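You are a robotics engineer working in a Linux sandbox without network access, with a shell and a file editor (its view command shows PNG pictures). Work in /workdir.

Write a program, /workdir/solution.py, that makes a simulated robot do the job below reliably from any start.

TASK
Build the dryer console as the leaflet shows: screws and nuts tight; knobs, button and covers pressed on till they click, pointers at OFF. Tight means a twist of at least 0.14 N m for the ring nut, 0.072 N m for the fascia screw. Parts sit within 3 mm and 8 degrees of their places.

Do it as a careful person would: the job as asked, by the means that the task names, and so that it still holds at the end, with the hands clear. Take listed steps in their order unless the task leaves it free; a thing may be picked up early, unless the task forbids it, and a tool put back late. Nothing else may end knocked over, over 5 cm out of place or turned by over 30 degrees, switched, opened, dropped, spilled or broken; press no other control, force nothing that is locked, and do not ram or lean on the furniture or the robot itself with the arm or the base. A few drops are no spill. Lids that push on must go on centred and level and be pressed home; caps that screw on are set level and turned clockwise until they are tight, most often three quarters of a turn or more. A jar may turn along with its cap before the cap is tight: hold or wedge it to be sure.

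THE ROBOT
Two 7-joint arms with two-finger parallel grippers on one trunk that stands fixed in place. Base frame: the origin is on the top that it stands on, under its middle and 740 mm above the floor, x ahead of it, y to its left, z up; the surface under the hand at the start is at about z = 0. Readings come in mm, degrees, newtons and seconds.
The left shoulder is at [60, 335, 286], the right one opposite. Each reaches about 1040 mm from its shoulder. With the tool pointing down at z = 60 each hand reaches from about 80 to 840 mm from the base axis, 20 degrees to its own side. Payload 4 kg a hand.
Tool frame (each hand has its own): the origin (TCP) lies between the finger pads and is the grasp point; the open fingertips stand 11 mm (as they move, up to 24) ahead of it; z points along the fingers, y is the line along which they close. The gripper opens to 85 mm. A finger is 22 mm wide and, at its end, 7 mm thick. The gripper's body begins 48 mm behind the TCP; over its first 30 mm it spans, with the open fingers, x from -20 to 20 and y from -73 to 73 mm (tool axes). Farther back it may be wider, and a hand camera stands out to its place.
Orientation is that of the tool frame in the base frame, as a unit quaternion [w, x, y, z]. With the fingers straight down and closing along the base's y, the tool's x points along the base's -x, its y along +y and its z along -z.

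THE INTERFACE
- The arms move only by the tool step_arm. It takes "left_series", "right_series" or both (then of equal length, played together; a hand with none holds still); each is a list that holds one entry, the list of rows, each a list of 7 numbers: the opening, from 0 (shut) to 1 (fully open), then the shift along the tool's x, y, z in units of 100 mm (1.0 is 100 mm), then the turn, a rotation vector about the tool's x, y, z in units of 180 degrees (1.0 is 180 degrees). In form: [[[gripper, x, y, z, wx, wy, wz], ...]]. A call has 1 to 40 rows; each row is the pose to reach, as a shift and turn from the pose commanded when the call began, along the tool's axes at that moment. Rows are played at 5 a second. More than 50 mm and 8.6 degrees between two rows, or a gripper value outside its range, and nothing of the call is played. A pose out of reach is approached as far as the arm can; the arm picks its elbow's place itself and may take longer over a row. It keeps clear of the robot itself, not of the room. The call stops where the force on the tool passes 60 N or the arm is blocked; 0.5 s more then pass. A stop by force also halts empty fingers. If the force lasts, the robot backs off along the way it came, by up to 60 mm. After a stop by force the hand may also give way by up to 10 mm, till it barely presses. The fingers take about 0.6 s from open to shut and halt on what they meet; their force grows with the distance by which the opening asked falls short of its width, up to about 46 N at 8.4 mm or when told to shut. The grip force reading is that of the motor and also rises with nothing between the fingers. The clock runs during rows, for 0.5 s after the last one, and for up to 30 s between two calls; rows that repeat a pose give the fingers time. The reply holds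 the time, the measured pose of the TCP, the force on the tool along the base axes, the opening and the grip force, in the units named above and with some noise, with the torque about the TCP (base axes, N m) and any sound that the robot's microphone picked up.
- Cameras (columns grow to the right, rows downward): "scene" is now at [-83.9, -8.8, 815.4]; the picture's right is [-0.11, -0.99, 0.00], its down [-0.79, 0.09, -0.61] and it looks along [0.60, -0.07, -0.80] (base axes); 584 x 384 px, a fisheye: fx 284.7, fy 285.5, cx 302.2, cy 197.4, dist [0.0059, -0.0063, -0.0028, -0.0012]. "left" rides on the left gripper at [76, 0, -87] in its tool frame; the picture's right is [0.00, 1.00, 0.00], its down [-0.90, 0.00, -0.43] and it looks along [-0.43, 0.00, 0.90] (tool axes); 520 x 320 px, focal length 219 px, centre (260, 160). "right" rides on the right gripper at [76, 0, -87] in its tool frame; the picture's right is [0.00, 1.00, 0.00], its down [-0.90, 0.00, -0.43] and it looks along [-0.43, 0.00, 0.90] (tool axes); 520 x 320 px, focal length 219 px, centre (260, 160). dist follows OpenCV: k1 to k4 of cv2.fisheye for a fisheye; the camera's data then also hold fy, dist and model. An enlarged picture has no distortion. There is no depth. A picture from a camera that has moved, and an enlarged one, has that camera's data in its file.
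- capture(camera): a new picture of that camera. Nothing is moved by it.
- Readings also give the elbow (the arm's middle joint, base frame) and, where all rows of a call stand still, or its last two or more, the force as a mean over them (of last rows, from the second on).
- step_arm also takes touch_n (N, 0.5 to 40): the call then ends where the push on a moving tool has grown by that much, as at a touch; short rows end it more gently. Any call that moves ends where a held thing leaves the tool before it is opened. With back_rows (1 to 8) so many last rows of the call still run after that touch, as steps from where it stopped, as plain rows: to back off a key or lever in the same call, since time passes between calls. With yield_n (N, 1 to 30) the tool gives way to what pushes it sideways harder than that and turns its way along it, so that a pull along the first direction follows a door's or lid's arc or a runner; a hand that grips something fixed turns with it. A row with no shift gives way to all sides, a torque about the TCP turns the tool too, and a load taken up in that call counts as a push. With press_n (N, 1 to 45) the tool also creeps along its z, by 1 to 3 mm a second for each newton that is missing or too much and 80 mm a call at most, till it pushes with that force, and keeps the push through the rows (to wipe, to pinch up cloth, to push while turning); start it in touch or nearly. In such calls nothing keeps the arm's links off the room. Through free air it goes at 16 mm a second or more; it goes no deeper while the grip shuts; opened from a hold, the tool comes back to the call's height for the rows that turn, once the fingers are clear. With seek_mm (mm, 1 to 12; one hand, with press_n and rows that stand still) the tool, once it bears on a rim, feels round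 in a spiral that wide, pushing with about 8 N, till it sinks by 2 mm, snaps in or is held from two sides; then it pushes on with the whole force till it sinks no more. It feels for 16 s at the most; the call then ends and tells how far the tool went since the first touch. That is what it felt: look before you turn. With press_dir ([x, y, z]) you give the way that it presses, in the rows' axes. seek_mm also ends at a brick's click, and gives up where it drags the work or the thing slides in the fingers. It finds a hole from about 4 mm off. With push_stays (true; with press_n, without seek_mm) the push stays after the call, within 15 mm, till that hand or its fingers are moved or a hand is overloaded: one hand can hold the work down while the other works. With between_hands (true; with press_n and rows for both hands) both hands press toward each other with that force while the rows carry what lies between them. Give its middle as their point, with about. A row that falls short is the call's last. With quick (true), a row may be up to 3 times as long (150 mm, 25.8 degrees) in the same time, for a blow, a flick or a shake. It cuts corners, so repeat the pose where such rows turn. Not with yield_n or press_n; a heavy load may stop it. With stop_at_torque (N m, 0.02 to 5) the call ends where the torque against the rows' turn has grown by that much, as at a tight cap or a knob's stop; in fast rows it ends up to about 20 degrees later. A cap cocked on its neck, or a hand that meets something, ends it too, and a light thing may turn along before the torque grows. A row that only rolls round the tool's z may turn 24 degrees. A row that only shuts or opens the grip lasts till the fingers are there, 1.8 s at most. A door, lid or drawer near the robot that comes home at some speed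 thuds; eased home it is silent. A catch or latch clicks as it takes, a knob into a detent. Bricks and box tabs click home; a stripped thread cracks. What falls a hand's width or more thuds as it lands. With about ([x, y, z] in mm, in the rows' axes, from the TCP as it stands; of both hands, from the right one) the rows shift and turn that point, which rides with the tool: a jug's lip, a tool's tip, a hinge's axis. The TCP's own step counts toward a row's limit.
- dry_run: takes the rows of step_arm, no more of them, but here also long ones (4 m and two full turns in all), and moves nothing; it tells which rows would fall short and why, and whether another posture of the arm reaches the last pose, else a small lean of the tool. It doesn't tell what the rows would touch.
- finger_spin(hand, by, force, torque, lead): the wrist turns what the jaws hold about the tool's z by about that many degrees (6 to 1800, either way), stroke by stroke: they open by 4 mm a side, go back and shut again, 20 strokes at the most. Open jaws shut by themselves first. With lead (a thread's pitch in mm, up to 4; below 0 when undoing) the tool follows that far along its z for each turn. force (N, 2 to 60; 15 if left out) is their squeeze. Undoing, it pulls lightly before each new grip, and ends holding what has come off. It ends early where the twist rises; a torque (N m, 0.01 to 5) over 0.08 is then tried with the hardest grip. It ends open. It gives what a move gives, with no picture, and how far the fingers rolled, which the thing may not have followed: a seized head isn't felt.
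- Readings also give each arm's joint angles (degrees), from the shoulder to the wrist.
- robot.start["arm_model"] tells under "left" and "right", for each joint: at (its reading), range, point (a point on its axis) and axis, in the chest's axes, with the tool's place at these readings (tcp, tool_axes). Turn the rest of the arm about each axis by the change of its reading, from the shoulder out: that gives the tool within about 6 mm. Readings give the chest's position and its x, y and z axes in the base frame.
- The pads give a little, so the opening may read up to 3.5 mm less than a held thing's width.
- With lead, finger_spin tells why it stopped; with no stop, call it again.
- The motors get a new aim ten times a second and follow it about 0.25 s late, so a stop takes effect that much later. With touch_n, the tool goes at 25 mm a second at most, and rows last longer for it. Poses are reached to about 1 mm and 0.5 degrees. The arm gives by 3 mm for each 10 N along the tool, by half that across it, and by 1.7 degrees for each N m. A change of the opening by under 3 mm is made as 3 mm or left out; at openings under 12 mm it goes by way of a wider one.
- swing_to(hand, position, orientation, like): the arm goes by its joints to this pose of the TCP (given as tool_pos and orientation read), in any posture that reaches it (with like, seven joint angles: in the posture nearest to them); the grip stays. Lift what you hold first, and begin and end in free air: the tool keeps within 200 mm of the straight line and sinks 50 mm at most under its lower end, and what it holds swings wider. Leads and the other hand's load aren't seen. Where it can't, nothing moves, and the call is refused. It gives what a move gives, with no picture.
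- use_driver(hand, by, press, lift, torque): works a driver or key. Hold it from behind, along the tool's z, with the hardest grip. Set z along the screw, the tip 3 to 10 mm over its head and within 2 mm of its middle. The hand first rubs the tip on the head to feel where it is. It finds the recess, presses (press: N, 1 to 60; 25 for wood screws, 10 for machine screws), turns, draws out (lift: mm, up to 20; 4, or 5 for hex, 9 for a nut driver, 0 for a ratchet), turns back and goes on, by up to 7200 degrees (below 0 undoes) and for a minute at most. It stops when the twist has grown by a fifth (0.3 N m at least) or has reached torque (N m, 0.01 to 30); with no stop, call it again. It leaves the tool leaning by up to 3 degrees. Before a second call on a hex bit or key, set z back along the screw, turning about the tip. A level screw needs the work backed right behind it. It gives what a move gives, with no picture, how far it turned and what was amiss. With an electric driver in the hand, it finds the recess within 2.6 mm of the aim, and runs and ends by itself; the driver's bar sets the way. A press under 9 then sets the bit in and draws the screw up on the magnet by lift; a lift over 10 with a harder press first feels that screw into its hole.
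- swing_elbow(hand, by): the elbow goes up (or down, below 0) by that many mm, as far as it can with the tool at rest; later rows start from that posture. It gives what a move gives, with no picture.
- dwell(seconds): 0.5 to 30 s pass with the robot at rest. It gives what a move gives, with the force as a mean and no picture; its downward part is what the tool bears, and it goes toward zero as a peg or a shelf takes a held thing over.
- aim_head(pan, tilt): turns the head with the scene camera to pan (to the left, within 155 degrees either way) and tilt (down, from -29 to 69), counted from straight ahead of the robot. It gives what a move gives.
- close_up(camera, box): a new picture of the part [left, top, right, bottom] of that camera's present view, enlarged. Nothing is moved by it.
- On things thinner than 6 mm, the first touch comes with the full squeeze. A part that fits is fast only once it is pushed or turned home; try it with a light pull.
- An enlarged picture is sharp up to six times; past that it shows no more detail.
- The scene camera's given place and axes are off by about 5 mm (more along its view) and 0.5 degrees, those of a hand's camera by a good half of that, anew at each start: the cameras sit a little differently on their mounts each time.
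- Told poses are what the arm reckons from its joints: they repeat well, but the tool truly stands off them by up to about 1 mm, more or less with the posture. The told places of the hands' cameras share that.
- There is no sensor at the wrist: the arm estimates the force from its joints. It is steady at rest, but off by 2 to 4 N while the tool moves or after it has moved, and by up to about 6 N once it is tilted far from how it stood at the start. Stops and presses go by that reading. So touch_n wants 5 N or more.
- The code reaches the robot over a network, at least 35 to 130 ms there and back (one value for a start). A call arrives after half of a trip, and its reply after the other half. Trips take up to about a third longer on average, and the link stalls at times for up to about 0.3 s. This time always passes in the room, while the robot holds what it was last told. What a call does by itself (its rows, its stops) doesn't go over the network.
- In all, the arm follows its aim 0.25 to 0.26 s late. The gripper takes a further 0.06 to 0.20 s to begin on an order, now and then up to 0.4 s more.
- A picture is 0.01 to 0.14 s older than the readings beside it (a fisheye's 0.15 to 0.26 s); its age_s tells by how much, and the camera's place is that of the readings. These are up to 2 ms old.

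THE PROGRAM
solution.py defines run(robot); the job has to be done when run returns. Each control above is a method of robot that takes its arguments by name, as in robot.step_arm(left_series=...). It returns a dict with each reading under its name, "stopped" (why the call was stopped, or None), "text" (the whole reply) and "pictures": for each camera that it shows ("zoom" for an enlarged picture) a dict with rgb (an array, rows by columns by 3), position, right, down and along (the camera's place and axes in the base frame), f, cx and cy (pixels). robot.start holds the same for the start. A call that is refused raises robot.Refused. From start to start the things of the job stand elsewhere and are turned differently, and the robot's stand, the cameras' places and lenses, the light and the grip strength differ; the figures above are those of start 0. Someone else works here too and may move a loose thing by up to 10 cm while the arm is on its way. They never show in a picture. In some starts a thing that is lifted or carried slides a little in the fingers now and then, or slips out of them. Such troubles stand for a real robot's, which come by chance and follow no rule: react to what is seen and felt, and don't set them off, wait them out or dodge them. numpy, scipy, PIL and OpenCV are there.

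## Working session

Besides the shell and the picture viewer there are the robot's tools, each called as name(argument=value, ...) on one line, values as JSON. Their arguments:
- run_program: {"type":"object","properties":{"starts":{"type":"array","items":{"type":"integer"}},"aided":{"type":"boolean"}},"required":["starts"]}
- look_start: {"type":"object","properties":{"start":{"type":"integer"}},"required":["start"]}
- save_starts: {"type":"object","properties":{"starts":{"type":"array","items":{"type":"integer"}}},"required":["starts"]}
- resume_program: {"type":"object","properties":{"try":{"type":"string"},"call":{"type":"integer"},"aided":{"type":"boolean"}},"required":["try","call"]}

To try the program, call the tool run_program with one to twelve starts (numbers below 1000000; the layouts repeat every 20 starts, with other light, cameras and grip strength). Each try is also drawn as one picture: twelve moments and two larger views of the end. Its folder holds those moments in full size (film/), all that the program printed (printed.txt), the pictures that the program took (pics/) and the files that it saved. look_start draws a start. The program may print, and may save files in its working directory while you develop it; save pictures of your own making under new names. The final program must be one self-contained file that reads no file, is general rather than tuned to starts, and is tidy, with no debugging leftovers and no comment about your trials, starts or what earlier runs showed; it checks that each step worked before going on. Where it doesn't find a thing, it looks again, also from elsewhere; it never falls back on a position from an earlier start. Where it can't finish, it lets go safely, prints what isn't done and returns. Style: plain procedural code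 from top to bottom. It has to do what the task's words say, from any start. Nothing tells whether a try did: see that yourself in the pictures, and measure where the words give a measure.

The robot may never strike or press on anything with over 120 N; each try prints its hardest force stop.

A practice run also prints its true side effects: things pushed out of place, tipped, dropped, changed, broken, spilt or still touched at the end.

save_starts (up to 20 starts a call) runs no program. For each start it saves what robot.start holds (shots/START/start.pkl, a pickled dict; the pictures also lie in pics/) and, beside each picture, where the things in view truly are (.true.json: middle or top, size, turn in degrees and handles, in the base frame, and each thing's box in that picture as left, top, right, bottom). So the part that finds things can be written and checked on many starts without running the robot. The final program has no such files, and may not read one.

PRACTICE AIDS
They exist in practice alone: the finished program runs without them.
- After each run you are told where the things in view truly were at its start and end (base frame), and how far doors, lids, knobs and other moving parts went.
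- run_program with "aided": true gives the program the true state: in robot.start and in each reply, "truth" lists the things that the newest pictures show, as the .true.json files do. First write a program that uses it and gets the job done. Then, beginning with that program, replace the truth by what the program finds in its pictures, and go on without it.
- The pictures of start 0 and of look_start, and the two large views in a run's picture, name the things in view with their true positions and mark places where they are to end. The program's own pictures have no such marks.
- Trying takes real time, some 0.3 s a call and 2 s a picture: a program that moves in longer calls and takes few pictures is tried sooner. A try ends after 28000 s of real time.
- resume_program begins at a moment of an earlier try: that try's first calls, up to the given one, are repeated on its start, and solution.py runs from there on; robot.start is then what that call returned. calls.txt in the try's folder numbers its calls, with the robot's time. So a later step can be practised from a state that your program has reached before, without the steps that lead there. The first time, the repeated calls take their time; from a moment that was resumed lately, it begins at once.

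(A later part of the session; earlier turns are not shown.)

```bash
cd /workdir && wc -l src/*.py && cat build.sh && cat src/a_geom.py src/b_shapes.py
```

```text
  100 src/a_geom.py
  195 src/b_shapes.py
  134 src/c_motion.py
  255 src/d_vision.py
  203 src/e_search.py
  139 src/f_world.py
  182 src/g_travel.py
  282 src/h_handle.py
   74 src/i_job.py
    9 src/t_a.py
  110 src/z_dev.py
 1683 total
#!/bin/bash
cd /workdir/src; cat [a-r]_*.py > ../lib.py; cat ../lib.py "$@" > ../solution.py; python3 -m py_compile ../solution.py
"""Builds the dryer console as its leaflet shows.

Lengths are in mm, angles in degrees, forces in N. A pose is a 4 x 4 matrix. Every part has its origin
in the middle of its foot; its x runs along the console toward the start button, its y toward OFF.
"""
from functools import cache
from itertools import product

import cv2
import numpy as np
from scipy.optimize import least_squares
from scipy.spatial.transform import Rotation

HANDS = ("left", "right")
SIDE = {"left": 1, "right": -1}
SHOULDER = {"left": np.array([60., 335., 286.]), "right": np.array([60., -335., 286.])}
UPPER_ARM, FOREARM, WRIST_TO_TCP = 420.8, 314.4, 309.5
DOWN = np.diag([-1., 1., -1., 1.])

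READINGS = {}   # the newest readings of the robot
GRIP = {}       # the opening last asked of each hand
MOUNT = {}      # each hand camera's pose in its tool frame: as told, and as measured
PLACE = {}      # where the housing, the trays and the leaflet were last seen
LOOSE = []      # the loose parts that have been seen: name, pose and match of each
LOST = []       # places where a part went missing and that haven't been searched since
FAILED = []     # name and pose of the part at each attempt that failed
WANTED = {}     # how many parts of each name are still to be fitted
RANDOM = np.random.default_rng(0)


class Mishap(Exception):
    """An attempt went wrong; another may do better."""


class Trouble(Exception):
    """A step can't be done."""


# ---------------------------------------------------------------- poses

def shift(x=0., y=0., z=0.):
    pose = np.eye(4)
    pose[:3, 3] = x, y, z
    return pose


def turn(x=0., y=0., z=0.):
    pose = np.eye(4)
    pose[:3, :3] = Rotation.from_rotvec([x, y, z], degrees=True).as_matrix()
    return pose


def inverse(pose):
    return np.linalg.inv(pose)


def carry(pose, points):
    return np.asarray(points, float) @ pose[:3, :3].T + pose[:3, 3]


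def as_vector(pose):
    return np.r_[pose[:3, 3], Rotation.from_matrix(pose[:3, :3]).as_rotvec(degrees=True)]


def as_pose(vector):
    return shift(*vector[:3]) @ turn(*vector[3:])


def wrap(angle, period=360.):
    return (angle + period / 2) % period - period / 2


def bearing(vector):
    return np.degrees(np.arctan2(vector[1], vector[0]))


def yaw_of(pose):
    return bearing(pose[:3, 0])


def tilt_of(pose):
    return np.degrees(np.arccos(np.clip(pose[2, 2], -1, 1)))


def angle_between(a, b):
    return np.linalg.norm(as_vector(inverse(a) @ b)[3:])


def upright(point, yaw):
    return shift(*point) @ turn(z=yaw)


def apart(a, b):
    return np.linalg.norm(a[:2, 3] - b[:2, 3])


def raised(pose, by):
    return shift(z=by) @ pose


# ---------------------------------------------------------------- shapes
# An edge is a row of points with their directions. Blocks and drums hide what lies behind them.

def line(a, b, step=2.5, margin=1.2):
    a, b = np.array(a, float), np.array(b, float)
    length = np.linalg.norm(b - a)
    along = np.linspace(margin, length - margin, max(2, int(length / step)))
    return np.c_[a + np.outer(along, b - a) / length, np.tile((b - a) / length, (len(along), 1))]


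def frame(hx, hy, z, x=0., y=0., step=2.5, margin=1.2):
    corners = [(x - hx, y - hy, z), (x + hx, y - hy, z), (x + hx, y + hy, z), (x - hx, y + hy, z)]
    return np.vstack([line(corners[i - 1], corners[i], step, margin) for i in range(4)])


def ring(r, z, x=0., y=0., step=2.):
    a = np.linspace(0, 2 * np.pi, max(12, int(2 * np.pi * r / step)), endpoint=False)
    return np.c_[x + r * np.cos(a), y + r * np.sin(a), z + 0 * a, -np.sin(a), np.cos(a), 0 * a]


def cage(hx, hy, z0, z1):
    posts = [line((x, y, z0), (x, y, z1), 4.) for x in (-hx, hx) for y in (-hy, hy)]
    return np.vstack([frame(hx, hy, z0, step=4.), frame(hx, hy, z1)] + posts)


def make_shape(edges, blocks=(), drums=(), face=0., period=360., size=20., colour=None, dabs=(), tilt=.3):
    """face: height of the edges that it is searched by; period: the turn after which they look the same;
    dabs: points that have its colour; tilt: how far it may lean where it lies."""
    cell = float(np.clip(size / 19, 1., 4.))
    play = [max(cell, 1.5), max(cell, 1.5), 1.5 + tilt / 2, tilt, tilt, np.degrees(cell / size) if period else .01]
    return dict(edges=np.vstack(edges), blocks=list(blocks), drums=list(drums), face=face, period=period, rest=np.eye(4),
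                size=size, colour=colour, dabs=np.array(dabs, float).reshape(-1, 3), cell=cell, play=play)


def solid(blocks):
    return dict(blocks=blocks, drums=[], rest=np.eye(4))


def dabs_round(r, z):
    return ring(r, z, step=9.)[:, :3]


def tip_length(width):
    """How far the fingertips stand ahead of the TCP at this opening."""
    return np.sqrt(57.15 ** 2 - (width / 2 - 5.9) ** 2) - 32.75


def gripper_blocks(width):
    half, tip = width / 2, tip_length(width)
    blocks = [(-38, 38, -42, 42, -160, -62), (-20, 20, -74, 74, -80, -46)]
    for x, inner, outer, back, front in ((11.8, half - .3, half + 7.3, tip - 40, tip),
                                         (11.8, half + 5, half + 17, tip - 45, tip - 8),
                                         (16, half, half + 28, tip - 70, tip - 35),
                                         (20.5, min(half, 6 + half / 2), half + 24, -62, tip - 48)):
        blocks += [(-x, x, inner, outer, back, front), (-x, x, -outer, -inner, back, front)]
    return blocks


@cache
def hand_points(width):
    """Points on the outside of the fingers, the gripper, its camera and the wrist, in the tool frame."""
    half, tip = width / 2, tip_length(width)
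    cuts = [(6.5, 0, 7, 0), (9.6, 0, 7, 1.5), (11, 0, 7, 5), (11, 0, 7, 14), (11, 0, 7, 26), (7.5, 7, 11.5, 6),
            (7.5, 7, 14, 13), (7.5, 7, 14, 26), (14, 0, 32, 43)]
    points = [frame(hx, (outer - inner) / 2, tip - back, 0, side * (half + (inner + outer) / 2), 4., 0.)
              for hx, inner, outer, back in cuts for side in (-1, 1)]
    boxes = [(18, 64 + half / 4, -65, 0), (17, 20, -85, 85), (27, 45, -140, 65)] + [(12, 22, z, -40) for z in (-85, -100, -122)]
    points += [frame(*box, step=10., margin=0.) for box in boxes] + [ring(44, z, step=20.) for z in range(-100, -350, -60)]
    return np.vstack(points)[:, :3]


def finger_shape(width):
    """The outline that the two fingertips show to the hand's camera, in the tool frame."""
    tip, edges = tip_length(width), []
    for side in (-1, 1):
        inner, outer = side * width / 2, side * (width / 2 + 6.5)
        edges += [line((10.27, inner, tip - 2.4), (10.27, outer, tip - 2.4), .3),
                  line((11, outer, tip - 4), (11, outer, tip - 14), .8),
                  line((6, inner, tip), (-6, inner, tip), 1.), line((-11, inner, tip - 4), (-11, inner, tip - 31), 1.5)]
        a = np.radians(np.linspace(100, 170, 6))
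        edges.append(np.c_[5 * np.cos(a) - 6, inner + 0 * a, tip - 5 + 5 * np.sin(a), -np.sin(a), 0 * a, np.cos(a)])
    return make_shape(edges)


SEAT_X = {"timer switch": -155.2, "heat switch": -82., "signal switch": -8.8,
          "buzzer": 48.2, "time display": 108.1, "start switch": 168.1}
ROTARY = ("timer switch", "heat switch", "signal switch")
TAB_Y = dict.fromkeys(ROTARY, 20.5) | {"time display": 17.5}
KEYED = (*TAB_Y, "housing", "fascia", "control knob")
SCREW_X = 212.
TRAYS = {"left": "knob tray", "right": "switch tray"}
WORK_AREA = np.array([(150., -850.), (850., 480.)])
TRAY_Z, FLOOR_Z, RIM_Z, FASCIA_Z, REST_Z = 4., 5., 33., 38., 16.
SEAT_Z = dict.fromkeys(SEAT_X, FLOOR_Z) | {"fascia": RIM_Z, "fascia screw": 27.5, "ring nut": FASCIA_Z, "start button": 40.5,
                                           "control knob": 40., "end cover": 26.}
SCREW_HEAD = 12.2                                   # from a screw's tip to the middle of its head
LYING_SCREW = shift(z=4.65) @ turn(y=-76) @ shift(z=-SCREW_HEAD)    # its head over the origin, its tip toward x
BOARD = shift(z=5) @ turn(x=60)                     # the leaflet's board, from the left end of its foot


def housing_shape():
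    edges = [frame(229.8, 35.7, RIM_Z, step=4.), frame(198.2, 26.3, RIM_Z, step=4.)]
    edges += [line((-230, y, 3.8), (230, y, 3.8), 8.) for y in (-47.8, 47.8)]
    edges += [ring(2.78, RIM_Z, x, step=1.) for x in (-SCREW_X, SCREW_X)]
    edges += [ring(r, 13.4, SEAT_X["buzzer"], step=3.) for r in (11.34, 14.6)]
    pockets = [(name, 17.25, 17.25) for name in ROTARY] + [("time display", 22.3, 14.25), ("start switch", 11.3, 11.3)]
    for name, hx, hy in pockets:
        edges += [frame(hx + wall, hy + wall, z, SEAT_X[name], step=3., margin=2.) for wall, z in ((0, 13.2), (3.3, 13.4))]
    edges += [frame(13.15, 13.15, 3.9, SEAT_X[name], step=3.) for name in ROTARY]
    walls = [(-230, 230, 26.2, 35.8, 0, RIM_Z), (-230, 230, -35.8, -26.2, 0, RIM_Z),
             (198.1, 230, -35.8, 35.8, 0, RIM_Z), (-230, -198.1, -35.8, 35.8, 0, RIM_Z), (-230, 230, -48, 48, 0, 3.8)]
    return make_shape(edges, walls, face=RIM_Z, period=180., size=235., colour="dark",
                      dabs=[(x, y, RIM_Z) for x in range(-220, 221, 20) for y in (-31, 31)])


def fascia_shape():
    edges = [frame(222, 29, 5, step=4.), frame(18, 10, 5, SEAT_X["time display"]), ring(5, 5, SEAT_X["start switch"], step=1.5)]
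    edges += [ring(6.7, 5, SEAT_X[name], step=1.5) for name in ROTARY] + [ring(3, 5, x, step=1.) for x in (-SCREW_X, SCREW_X)]
    edges += [ring(1.15, 5, SEAT_X["buzzer"] + x, y) for x, y in [(0, 0), *ring(6, 0, step=4.)[::2, :2]]]
    return make_shape(edges, [(-222, 222, -29, 29, 0, 5)], face=5., period=180., size=225., colour="cream",
                      dabs=[(x, y, 5) for x in range(-210, 211, 20) for y in (-15, 15)])


def switch_shape(colour):
    edges = [cage(16.7, 16.7, .25, 27.9), ring(5.9, 42), ring(2.2, 56), frame(6.2, 3, 16.2, y=19.8)]
    return make_shape(edges, [(-16.9, 16.9, -16.9, 16.9, 0, 28), (-6.3, 6.3, 16, 23, 4, 16.3)],
                      [(0, 0, 6, 28, 42), (0, 0, 3, 43, 55.3)], 27.9, 90., 26., colour, dabs_round(13, 28))


def cover_shape():
    edges = [frame(17.65, 39.65, 22)] + [line((x, -36, 12), (x, 36, 12), 5.) for x in (-17.65, 17.65)]
    edges += [line((-17.65, y, 0), (17.65, y, 0), 4.) for y in (-39.65, 39.65)]
    edges += [line((x, y, 0), (x, y, 22), 4.) for x in (-17.65, 17.65) for y in (-39.65, 39.65)]
    blocks = [(-17.8, 17.8, -39.8, 39.8, 12, 22), (-17.8, 17.8, 36.7, 39.8, 0, 22), (-17.8, 17.8, -39.8, -36.7, 0, 22)]
    return make_shape(edges, blocks, [], 22., 180., 45., "dark", [(x, y, 22) for x in (-10, 10) for y in range(-30, 31, 15)], 4.)


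def tray_shape(hx, hy, z):
    edges = [frame(hx - d, hy - d, z, step=6., margin=14.) for d in (0., 2.6)]
    rims = [(-hx, hx, y - 2, y + 2, 0, z) for y in (2 - hy, hy - 2)] + [(x - 2, x + 2, -hy, hy, 0, z) for x in (2 - hx, hx - 2)]
    return make_shape(edges, rims, [], z, 180., 190.) | dict(extent=(hx, hy))


SHAPES = {
    "housing": housing_shape(),
    "fascia": fascia_shape(),
    "timer switch": switch_shape("white"),
    "heat switch": switch_shape("blue"),
    "signal switch": switch_shape("green"),
    "buzzer": make_shape([ring(10.95, .2), ring(10.95, 25), ring(2, 26)], [], [(0, 0, 11, 0, 25)],
                         25., 0., 12., "orange", dabs_round(7, 26)),
    "time display": make_shape([cage(21.8, 13.7, .25, 27.8), frame(16.05, 7.05, 33.1, step=1.5)],
                               [(-21.9, 21.9, -13.9, 13.9, 0, 27.9), (-17.4, 17.4, -9.2, 9.2, 28, 33), (-6.3, 6.3, 13, 20, 4, 16.3)],
                               [], 30.5, 180., 27., "dark", [(x, y, 28) for x in (-20, -10, 0, 10, 20) for y in (-11.5, 11.5)]),
    "start switch": make_shape([cage(10.8, 10.8, .25, 27.8), ring(3.6, 43)], [(-10.9, 10.9, -10.9, 10.9, 0, 27.9)],
                               [(0, 0, 4, 28, 42.5)], 27.8, 90., 16., "red", dabs_round(8, 28)),
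    "end cover": cover_shape(),
    "ring nut": make_shape([ring(10.6, 0), ring(10.6, 8.1), ring(6.8, 8.1)], [], [(0, 0, 10.6, 0, 8.1)],
                           8., 0., 12., "grey", dabs_round(8.7, 8)),
    "control knob": make_shape([ring(17.8, 0), ring(17.8, 7.9), ring(15.7, 23.7), ring(13.9, 25.9)], [],
                               [(0, 0, 17.8, 0, 7.9), (0, 0, 15.6, 7.9, 23.7), (0, 0, 13.9, 23.7, 25.9)],
                               24., 0., 19., "dark", dabs_round(10, 26)),
    "start button": make_shape([ring(10.9, 0), ring(10.9, 11.3), ring(9.4, 12.9)], [], [(0, 0, 10.9, 0, 11.3), (0, 0, 9.4, 11.3, 12.9)],
                               12., 0., 12., "green", dabs_round(6, 13)),
    "fascia screw": make_shape([ring(r, z, step=1.) for r, z in ((1.6, 0), (4.45, 10.7), (4.45, 13.7), (3.5, 14.8))], [],
                               [(0, 0, 2.4, 1.3, 10.7), (0, 0, 4.45, 10.7, 13.7), (0, 0, 3.5, 13.7, 14.8)], 14., 0., 10.),
    "post": make_shape([ring(7.75, 0), ring(7.75, 13.5), ring(2.6, 13.5, step=1.)], [], [(0, 0, 7.75, 0, 13.5)], 13.5, 0., 9.),
    "knob tray": tray_shape(93, 163, 17.5),
    "switch tray": tray_shape(89, 164, 12.),
    "leaflet": make_shape([frame(210, 148.5, 0, -210, 148.5, 5.)], [(-420, 0, 0, 297, -170, 0)], size=400.) | dict(rest=BOARD),
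}

# How each part is handled. width: between the pads; tips: the height at which the fingertips grasp it; yaws: of the
# hand on it; asides: how far off the pads' middle it may be held; mouth and stop: its heights over its seat where it
# meets the seat's mouth and where it comes to a stop.
ALL_ROUND, ASIDES, LEANS = range(0, 360, 15), (0, 3, -3, 7, -7), (0, 12, -12, 24, -24, 36, -36)
HANDLING = {name: dict(zip(("width", "tips", "yaws", "asides", "mouth", "stop"), row), base=np.eye(4)) for name, *row in (
    *((name, 33.9, 15., (90, 270), ASIDES, 8.5, 0.) for name in ROTARY),
    ("buzzer", 21.8, 13., ALL_ROUND, ASIDES, 8.5, 0.),
    ("time display", 43.9, 15., (90, 270), ASIDES, 8.5, 0.),
    ("start switch", 21.8, 16., (0, 90, 180, 270), ASIDES, 8.5, 0.),
    ("fascia", 58., .7, (0, 180), ASIDES, 15., 0.),
    ("fascia screw", 8.7, 7., ALL_ROUND, ASIDES, 10.5, 5.5),
    ("ring nut", 21.2, 1., ALL_ROUND, ASIDES, 9., 4.5),
    ("start button", 21.6, 4., ALL_ROUND, ASIDES, 7.5, 3.),
    ("control knob", 31.9, 12., ALL_ROUND, ASIDES, 21., 3.),
    ("end cover", 36., 13., (90, 270), (0, 14, -14, 24, -24), 7., 3.4))}

# A screw on its side is taken across its head, and stood in a hole by laying the hand over. Where that can't be done,
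# it is taken in any manner that is free and laid on the fascia first.
BY_ITS_HEAD = HANDLING["fascia screw"] | dict(tips=.7, yaws=(0, 180), base=inverse(LYING_SCREW))
ANYHOW = BY_ITS_HEAD | dict(width=14.5, yaws=ALL_ROUND, base=inverse(LYING_SCREW) @ shift(x=4))
SCREW_ON_ITS_SIDE = [BY_ITS_HEAD | dict(lean=lean, asides=asides, goals=["seat"])
                     for lean, asides in ((-8, (4.5, 6.5)), (-3, (6, 8.5)), (-14, (2.5,)))] \
    + [how | dict(lean=lean, goals=["stage"]) for lean in LEANS[:5] for how in (BY_ITS_HEAD, ANYHOW)]
```

```bash
cd /workdir && cat src/c_motion.py src/d_vision.py
```

```text
# ---------------------------------------------------------------- moving the arms

def note(reply):
    READINGS.update({key: value for key, value in reply.items() if key.startswith(HANDS)})
    if "left the tool" in (reply.get("stopped") or ""):
        raise Mishap("it slipped from the fingers")
    return reply


def tool(hand):
    w, x, y, z = READINGS[hand + "_orientation"]
    pose = shift(*READINGS[hand + "_tool_pos"])
    pose[:3, :3] = Rotation.from_quat([x, y, z, w]).as_matrix()
    return pose


def opening(hand):
    return READINGS[hand + "_grip_width"]


def azimuth(hand, point):
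    return bearing(np.asarray(point)[:2] - SHOULDER[hand][:2])


def hand_pose(point, yaw, lean=(0., 0.)):
    """Fingers down; at yaw 180 the camera is on the far side. lean is a level rotation vector."""
    return shift(*point) @ turn(*lean) @ turn(z=yaw) @ DOWN


def hand_terms(hand, pose):
    """Point, yaw and lean of a pose, the yaw counted so that no move passes the wrist's end stop."""
    axis = np.cross([0, 0, -1.], pose[:3, 2])
    lean = axis[:2] / max(np.linalg.norm(axis), 1e-9) * tilt_of(pose @ DOWN)
    yaw = yaw_of(turn(*-lean) @ pose @ DOWN)
    ahead = azimuth(hand, carry(pose, [0, 0, -WRIST_TO_TCP]))
    return np.r_[pose[:3, 3], ahead + (yaw - ahead) % 360, lean]


def awkwardness(hand, pose):
    """How far the wrist is rolled from the middle of its range."""
    return abs(wrap(hand_terms(hand, pose)[3] - azimuth(hand, pose[:3, 3]) - 180))


def at_ease(hand, point):
    """Fingers down at a point, with the wrist in the middle of its range."""
    return hand_pose(point, 180 + azimuth(hand, point))


def lies_over(pose):
    return tilt_of(pose @ DOWN) > 55


def arm_pose(hand, joints):
    a, b, c, d, e, f, g = joints * SIDE[hand] ** np.arange(1, 8)
    return shift(*SHOULDER[hand]) @ turn(z=-a) @ turn(y=b) @ shift(z=UPPER_ARM) @ turn(z=c) @ turn(y=d) \
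        @ shift(z=FOREARM) @ turn(z=e) @ turn(y=f) @ shift(z=WRIST_TO_TCP) @ turn(z=g + 180)


def joints_for(hand, pose):
    """The joint angles that reach a pose with the elbow up; a hand that lies over may have its wrist bent back."""
    span = carry(pose, [0, 0, -WRIST_TO_TCP]) - SHOULDER[hand]
    bend = np.arccos(np.clip((span @ span - UPPER_ARM ** 2 - FOREARM ** 2) / (2 * UPPER_ARM * FOREARM), -1, 1))
    pitch = np.arctan2(np.hypot(*span[:2]), span[2]) - np.arctan2(FOREARM * np.sin(bend), UPPER_ARM + FOREARM * np.cos(bend))
    wrist = inverse(turn(z=bearing(span)) @ turn(y=np.degrees(pitch + bend))) @ pose @ turn(z=180)
    wrist = Rotation.from_matrix(wrist[:3, :3]).as_euler("ZYZ", degrees=True) * [SIDE[hand], 1, SIDE[hand]]
    if lies_over(pose):
        wrist = min(wrist, wrap(wrist * [1, -1, 1] + [180, 0, 180]), key=lambda angles: abs(angles).max())
    return np.r_[-SIDE[hand] * bearing(span), np.degrees(pitch), 0, np.degrees(bend), wrist]


def slack(hand, pose):
    """How many degrees the joint that is nearest to its end has left at a pose; below 0 the pose is out of reach."""
    joints = joints_for(hand, pose)
    return min(joints[3] - 22, *([170, 100, 170, 140, 170, 113, 170 if lies_over(pose) else 360] - abs(joints)))


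def play(robot, hand, poses, grips=None, **options):
    """Plays poses that are given in the tool's present frame."""
    grips = grips or [GRIP[hand]] * len(poses)
    GRIP[hand] = grips[-1]
    rows = [[grip / 85] + (as_vector(pose) / [100, 100, 100, 180, 180, 180]).tolist() for grip, pose in zip(grips, poses)]
    return note(robot.step_arm(**{hand + "_series": [rows]}, **options))


def path_through(hand, poses, step=45.):
    """Straight lines from the first pose through the others, as hand terms at most step mm and 8 degrees apart."""
    here, path = hand_terms(hand, poses[0]), []
    roll, wrist = here[3] - azimuth(hand, here) - 180, -SIDE[hand] * READINGS[hand + "_joint angles"][6]
    if abs(roll) > 130 and roll * wrist < 0:
        here[3] -= 360 * np.sign(roll)
    for pose in poses[1:]:
        way = hand_terms(hand, pose) - here
        if abs(wrap(way[3])) < 35:
            way[3] = wrap(way[3])
        count = int(max(np.linalg.norm(way[:3]) / step, (abs(way[3]) + np.linalg.norm(way[4:])) / 8)) + 1
        path += [here + way * (i + 1) / count for i in range(count)]
        here = here + way
    return path


def move(robot, hand, *goals, grip=None, step=45., rest=0, **options):
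    """Goes through the goals in straight lines."""
    if grip is not None:
        GRIP[hand] = float(np.clip(grip, 0, 85))
    path = path_through(hand, [tool(hand), *goals], step)
    path += path[-1:] * rest
    while True:
        count, back = 1, inverse(tool(hand))
        while count < min(40, len(path)) and abs(path[count][3] - path[0][3]) < 140:
            count += 1
        reply = play(robot, hand, [back @ hand_pose(t[:3], t[3], t[4:]) for t in path[:count]], **options)
        path = path[count:]
        if not path or reply["stopped"] or "out of reach" in reply["text"]:
            return reply


def set_grip(robot, hand, width, rows=1):
    GRIP[hand] = float(np.clip(width, 0, 85))
    play(robot, hand, [np.eye(4)] * rows)
    return opening(hand)


def swing(robot, hand, goal):
    """Brings the arm by its joints to a pose with the elbow up, in stages that keep the TCP near the straight line."""
    first, last, origin = np.array(READINGS[hand + "_joint angles"]), joints_for(hand, goal), tool(hand)[:3, 3]
    count, bearers = int(abs(last - first).max() / 45) + 1, np.eye(7)[:, [0, 1, 3]]
    for share in np.arange(1, count + 1) / count:
        joints, point = first + share * (last - first), origin + share * (goal[:3, 3] - origin)
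        joints += bearers @ least_squares(lambda by: arm_pose(hand, joints + bearers @ by)[:3, 3] - point, np.zeros(3)).x
        x, y, z, w = Rotation.from_matrix(arm_pose(hand, joints)[:3, :3]).as_quat().tolist()
        try:
            note(robot.swing_to(hand=hand, position=point.tolist(), orientation=[w, x, y, z], like=joints.tolist()))
        except robot.Refused:
            raise Mishap(f"the {hand} arm can't swing round there") from None
# ---------------------------------------------------------------- pictures

def camera_pose(picture):
    u, _, v = np.linalg.svd(np.c_[picture["right"], picture["down"], picture["along"]])
    pose = shift(*picture["position"])
    pose[:3, :3] = u @ v
    return pose


def make_view(picture, hand):
    """A picture with the measured pose of its camera; covers lists what stands in the way."""
    pose = camera_pose(picture) @ inverse(MOUNT[hand]["told"])
    return dict(rgb=picture["rgb"], f=picture["f"], centre=np.array([picture["cx"], picture["cy"]]), tool=pose,
                camera=pose @ MOUNT[hand]["true"], covers=[(pose, solid(gripper_blocks(opening(hand))))],
                image=cv2.GaussianBlur(np.sqrt(picture["rgb"].astype(np.float32) + 6) * 16, (0, 0), .8), fields={})


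def snap(robot, hand, target, zoom):
    """A picture from a hand's camera, enlarged round a point in the room."""
    point = carry(inverse(tool(hand) @ MOUNT[hand]["true"]), target)
    size, half = MOUNT[hand]["size"], MOUNT[hand]["size"] / 2 / zoom
    middle = np.clip(point[:2] / max(point[2], 1) * MOUNT[hand]["f"] + size / 2, half, size - half)
    reply = robot.close_up(camera=hand, box=np.r_[middle - half, middle + half].round().tolist())
    return make_view(reply["pictures"]["zoom"], hand)


def panorama(robot, hand):
    """The camera's whole view at twice its size: four enlarged quarters, each given the whole view's exposure."""
    whole = robot.capture(camera=hand)["pictures"][hand]["rgb"].astype(np.float32)
    w, h = (MOUNT[hand]["size"] / 2).astype(int).tolist()
    rgb, tiles = np.zeros((4 * h, 4 * w, 3), np.uint8), []
    for x, y in ((0, 0), (w, 0), (0, h), (w, h)):
        tiles.append(robot.close_up(camera=hand, box=[x, y, x + w, y + h])["pictures"]["zoom"])
        small, quarter = cv2.resize(tiles[-1]["rgb"], (w, h), interpolation=cv2.INTER_AREA), whole[y:y + h, x:x + w]
        unclipped = np.maximum(small, quarter).max(2) <= max(240, np.percentile(np.maximum(small, quarter), 30))
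        gain = np.median((quarter[unclipped] + 1) / (small[unclipped] + 1.), axis=0)
        rgb[2 * y:2 * y + 2 * h, 2 * x:2 * x + 2 * w] = np.clip(tiles[-1]["rgb"] * gain, 0, 255)
    return make_view(dict(tiles[0], rgb=rgb), hand)


def project(view, points):
    seen = carry(inverse(view["camera"]), points)
    return seen[..., :2] / np.maximum(seen[..., 2:], 1) * view["f"] + view["centre"]


def sample(image, pixels, kind=cv2.INTER_LINEAR):
    return cv2.remap(image, (pixels - .5).astype(np.float32), None, kind)


def scale_at(view, pose):
    """Pixels for each mm."""
    return view["f"] / max(carry(inverse(view["camera"]), pose[:3, 3])[2], 60)


def hidden(points, eye, shape, inset=.4):
    ray = eye - points
    ray[abs(ray) < 1e-9] = 1e-9
    result = np.zeros(len(points), bool)
    for block in shape["blocks"]:
        a, b = (np.array(block[0::2]) + inset - points) / ray, (np.array(block[1::2]) - inset - points) / ray
        result |= np.maximum(np.minimum(a, b).max(1), 0) < np.minimum(np.maximum(a, b).min(1), 1)
    for x, y, r, z0, z1 in shape["drums"]:
        span = np.sort(np.clip((np.array([z0 + inset, z1 - inset]) - points[:, 2:]) / ray[:, 2:], 0, 1))
        offset = points[:, :2] - [x, y]
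        nearest = np.clip(-(offset * ray[:, :2]).sum(1) / (ray[:, :2] ** 2).sum(1), span[:, 0], span[:, 1])
        result |= (span[:, 1] > span[:, 0]) & (np.linalg.norm(offset + nearest[:, None] * ray[:, :2], axis=1) < r - inset)
    return result


def in_sight(view, points, border=5):
    pixels = project(view, points)
    result = (pixels > border).all(1) & (pixels < np.array(view["rgb"].shape[1::-1]) - border).all(1)
    for pose, shape in view["covers"]:
        back = inverse(pose @ shape["rest"])
        result &= ~hidden(carry(back, points), carry(back, view["camera"][:3, 3]), shape, -.3)
    return result


def outline(shape, eye):
    """The edges of a shape that face an eye, with the flanks of its drums."""
    edges = [shape["edges"]]
    for x, y, r, z0, z1 in shape["drums"]:
        spread = np.arccos(min(r / np.hypot(eye[0] - x, eye[1] - y), 1.))
        for a in np.arctan2(eye[1] - y, eye[0] - x) + np.array([-spread, spread]):
            foot = np.array([x + r * np.cos(a), y + r * np.sin(a), 0])
            edges.append(line(foot + [0, 0, z0], foot + [0, 0, z1], min(2., r / 3), .6))
    edges = np.vstack(edges)
    return edges[~hidden(edges[:, :3], eye, shape)]


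def visible_edges(view, shape, pose):
    """Points of the shape that the view shows, with their pixels and the edges' normals there."""
    edges = outline(shape, carry(inverse(pose @ shape["rest"]), view["camera"][:3, 3]))
    edges = np.c_[carry(shape["rest"], edges[:, :3]), edges[:, 3:] @ shape["rest"][:3, :3].T]
    edges = edges[in_sight(view, carry(pose, edges[:, :3]))]
    pixels = project(view, carry(pose, edges[:, :3]))
    along = project(view, carry(pose, edges[:, :3] + .1 * edges[:, 3:])) - pixels
    along /= np.linalg.norm(along, axis=1, keepdims=True) + 1e-12
    return edges[:, :3], pixels, along[:, ::-1] * [-1, 1]


def doubled(normals):
    return np.stack([normals[..., 0] ** 2 - normals[..., 1] ** 2, 2 * normals[..., 0] * normals[..., 1]], -1)


def edge_field(image):
    """Thin edges, each pixel a vector of up to unit length at twice the angle of the edge's normal."""
    gx, gy = (cv2.Sobel(image, cv2.CV_32F, *order, scale=1 / 8) for order in ((1, 0), (0, 1)))
    field = np.dstack([(gx * gx - gy * gy).sum(2), 2 * (gx * gy).sum(2)])
    power = np.linalg.norm(field, axis=2) + 1e-6
    angle = np.arctan2(field[..., 1], field[..., 0]) / 2
    grid, normal = np.dstack(np.indices(power.shape)[::-1]) + .5, np.dstack([np.cos(angle), np.sin(angle)])
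    crest = (power >= sample(power, grid + normal)) & (power > sample(power, grid - normal))
    return field * (crest * np.clip((np.sqrt(power) - 1.5) / 4, 0, 1) / power)[..., None].astype(np.float32)


def spread(field, blur):
    return cv2.GaussianBlur(field, (0, 0), blur) * np.float32(2.5 * blur)


def field_of(view, blur):
    fields = view["fields"]
    if 0 not in fields:
        fields[0] = edge_field(view["image"])
    if blur not in fields:
        fields[blur] = spread(fields[0], blur)
    return fields[blur]


# ---------------------------------------------------------------- fitting shapes to pictures

def match(view, shape, pose):
    """The share of a shape's visible edges that the picture bears out, 0 to 1; those across the others must agree too."""
    _, pixels, normals = visible_edges(view, shape, pose)
    if len(pixels) < 15:
        return 0.
    blur = float(np.clip(np.round(.4 * scale_at(view, pose), 1), 1., 2.))
    directions = doubled(normals)
    agreement = np.clip((sample(field_of(view, blur), pixels[None])[0] * directions).sum(1), 0, 1)
    alike = directions[::4] @ directions.T
    across = agreement[alike[(alike > .9).sum(1).argmax()] < .5]
    return float(min(agreement.mean(), 1.7 * across.sum() / max(len(across), 6)))


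def explore(sights, pose, sigma, count=900, blurs=(1., .6, .4)):
    """The best of many poses that are drawn round the given one, sigma being their spread."""
    best, width = np.zeros(6), np.array(sigma, float)
    for blur_mm in blurs:
        trials = best + np.vstack([np.zeros(6), RANDOM.normal(size=(count, 6)) * width])
        turns = Rotation.from_rotvec(trials[:, 3:], degrees=True).as_matrix()
        score = -.002 * ((trials / sigma) ** 2).sum(1)
        for view, shape in sights:
            points, _, normals = visible_edges(view, shape, pose @ as_pose(best))
            if len(points) < 15:
                continue
            chosen = RANDOM.permutation(len(points))[:250]
            pixels = project(view, carry(pose, points[chosen] @ turns.transpose(0, 2, 1) + trials[:, None, :3]))
            blur = float(max(1., np.round(blur_mm * scale_at(view, pose @ shift(*points.mean(0))))))
            agreement = (sample(field_of(view, blur), pixels) * doubled(normals[chosen])).sum(2)
            score += np.clip(agreement, -.3, 1).mean(1) / len(sights)
        best, width, count = trials[score.argmax()], width * .35, 900
    return pose @ as_pose(best)


def nearest_edges(view, pixels, normals, reach):
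    """How far along each normal the picture has an edge, and how sure that is."""
    steps = np.arange(-np.ceil(reach) - 1, np.ceil(reach) + 1.1, .5)
    across = pixels[:, None] + steps[:, None] * normals[:, None]
    profile = sum(sample(view["image"], across + side * normals[:, None, ::-1] * [1, -1], cv2.INTER_CUBIC)
                  for side in (-1.5, 0, 1.5)) / 3
    slope = np.linalg.norm(profile[:, 2:] - profile[:, :-2], axis=2)
    before, here, after = slope[:, :-2], slope[:, 1:-1], slope[:, 2:]
    peaks = here * ((here >= after) & (here > before))
    index = np.arange(len(pixels)), (np.sqrt(peaks) * np.exp(-(steps[2:-2] / reach) ** 2)).argmax(1)
    bend = np.minimum(before[index] - 2 * here[index] + after[index], -1e-6)
    return steps[2:-2][index[1]] + np.clip(.25 * (before - after)[index] / bend, -.5, .5), np.clip((peaks[index] - 2) / 6, 0, 1)


def refine(sights, pose, prior, sigma, reaches=(1.2, .8, .5, .5), noise=.3):
    """Least squares on the edges of (view, shape) pairs, with a pull toward the prior pose."""
    nudges = [as_pose(.01 * row) for row in np.eye(6)]
    for reach in reaches:
        slopes, errors, weights, limits = [np.zeros((0, 6))], [[]], [[]], [[]]
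        for view, shape in sights:
            points, pixels, normals = visible_edges(view, shape, pose)
            if len(points) < 8:
                continue
            scale = scale_at(view, pose @ shift(*points.mean(0)))
            reach_px = max(reach * scale, 1.5)
            offsets, sure = nearest_edges(view, pixels, normals, reach_px)
            moved = [((project(view, carry(pose @ nudge, points)) - pixels) * normals).sum(1) for nudge in nudges]
            slopes.append(np.transpose(moved) / .01 / scale)
            errors.append(offsets / scale)
            weights.append(sure / noise ** 2)
            limits.append(np.full(len(points), .35 * reach_px / scale))
        slopes, errors, weights, limits = map(np.concatenate, (slopes, errors, weights, limits))
        pull, drift, change = np.array(sigma, float) ** -2, as_vector(inverse(prior) @ pose), np.zeros(6)
        for _ in range(6):
            trust = weights / (1 + ((errors - slopes @ change) / limits) ** 2)
            change = np.linalg.solve(slopes.T @ (slopes * trust[:, None]) + np.diag(pull), slopes.T @ (trust * errors) - pull * drift)
        pose = pose @ as_pose(change)
    return pose


def fit(view, shape, prior, sigma, axes=None):
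    """The pose of a shape that stands near the prior one, and how well it matches; sigma is along and about the axes."""
    axes = prior if axes is None else axes
    offset = inverse(axes) @ prior
    sights = [(view, shape | dict(rest=offset @ shape["rest"]))]
    blurs = (1., .6, .4) if max(sigma[:3]) < 3.5 else (2.5, 1.5, 1., .6, .4)
    pose = refine(sights, explore(sights, axes, sigma, 300 * len(blurs), blurs), axes, sigma)
    return pose @ offset, match(*sights[0], pose)


def match_of(result):
    return result[1]


def finger_sight(robot, hand, width, zoom):
    """A picture of the fingertips, and their outline in the frame of the camera as it is told."""
    width = set_grip(robot, hand, width, 2) if abs(width - opening(hand)) > 1 else opening(hand)
    view = snap(robot, hand, carry(tool(hand), [0, 0, tip_length(width) - 8]), zoom)
    view.update(camera=np.eye(4), covers=[])
    edges, back = finger_shape(width)["edges"], inverse(MOUNT[hand]["told"])
    return view, make_shape([np.c_[carry(back, edges[:, :3]), edges[:, 3:] @ back[:3, :3].T]])


def fit_fingers(sights):
    """The error in a camera's mounting, and how well the fingers' outline then matches."""
    results = []
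    for depth in (-7, 0, 7):
        error = explore(sights, shift(z=depth), [2.5, 2.5, 3.5, .01, .01, .01], 6000, (.5, .3, .2))
        error = refine(sights, error, np.eye(4), [2, 2, 4, .3, .3, .3], (.6, .5, .3, .2, .2), .1)
        results.append((error, min(match(view, shape, error) for view, shape in sights)))
    return max(results, key=match_of)


def mount_as_told(robot, hand):
    picture = robot.start["pictures"][hand]
    told = inverse(tool(hand)) @ camera_pose(picture)
    told[:3, :3] = (turn(y=-25.5) @ turn(z=90))[:3, :3]
    MOUNT[hand] = dict(told=told, true=told, f=picture["f"], size=np.array(picture["rgb"].shape[1::-1], float))


def calibrate(robot, hand):
    """Measures how the camera sits on its hand, from the outline of the hand's own fingers."""
    for attempt in range(4):
        error, quality = fit_fingers([finger_sight(robot, hand, 85, 2.6), finger_sight(robot, hand, 30, 5.)])
        if quality > .55:
            MOUNT[hand]["true"] = MOUNT[hand]["told"] @ inverse(error)
            return
        move(robot, hand, shift(x=40) @ tool(hand) @ turn(z=20))
    raise Trouble(f"the {hand} camera doesn't show its fingers")
```

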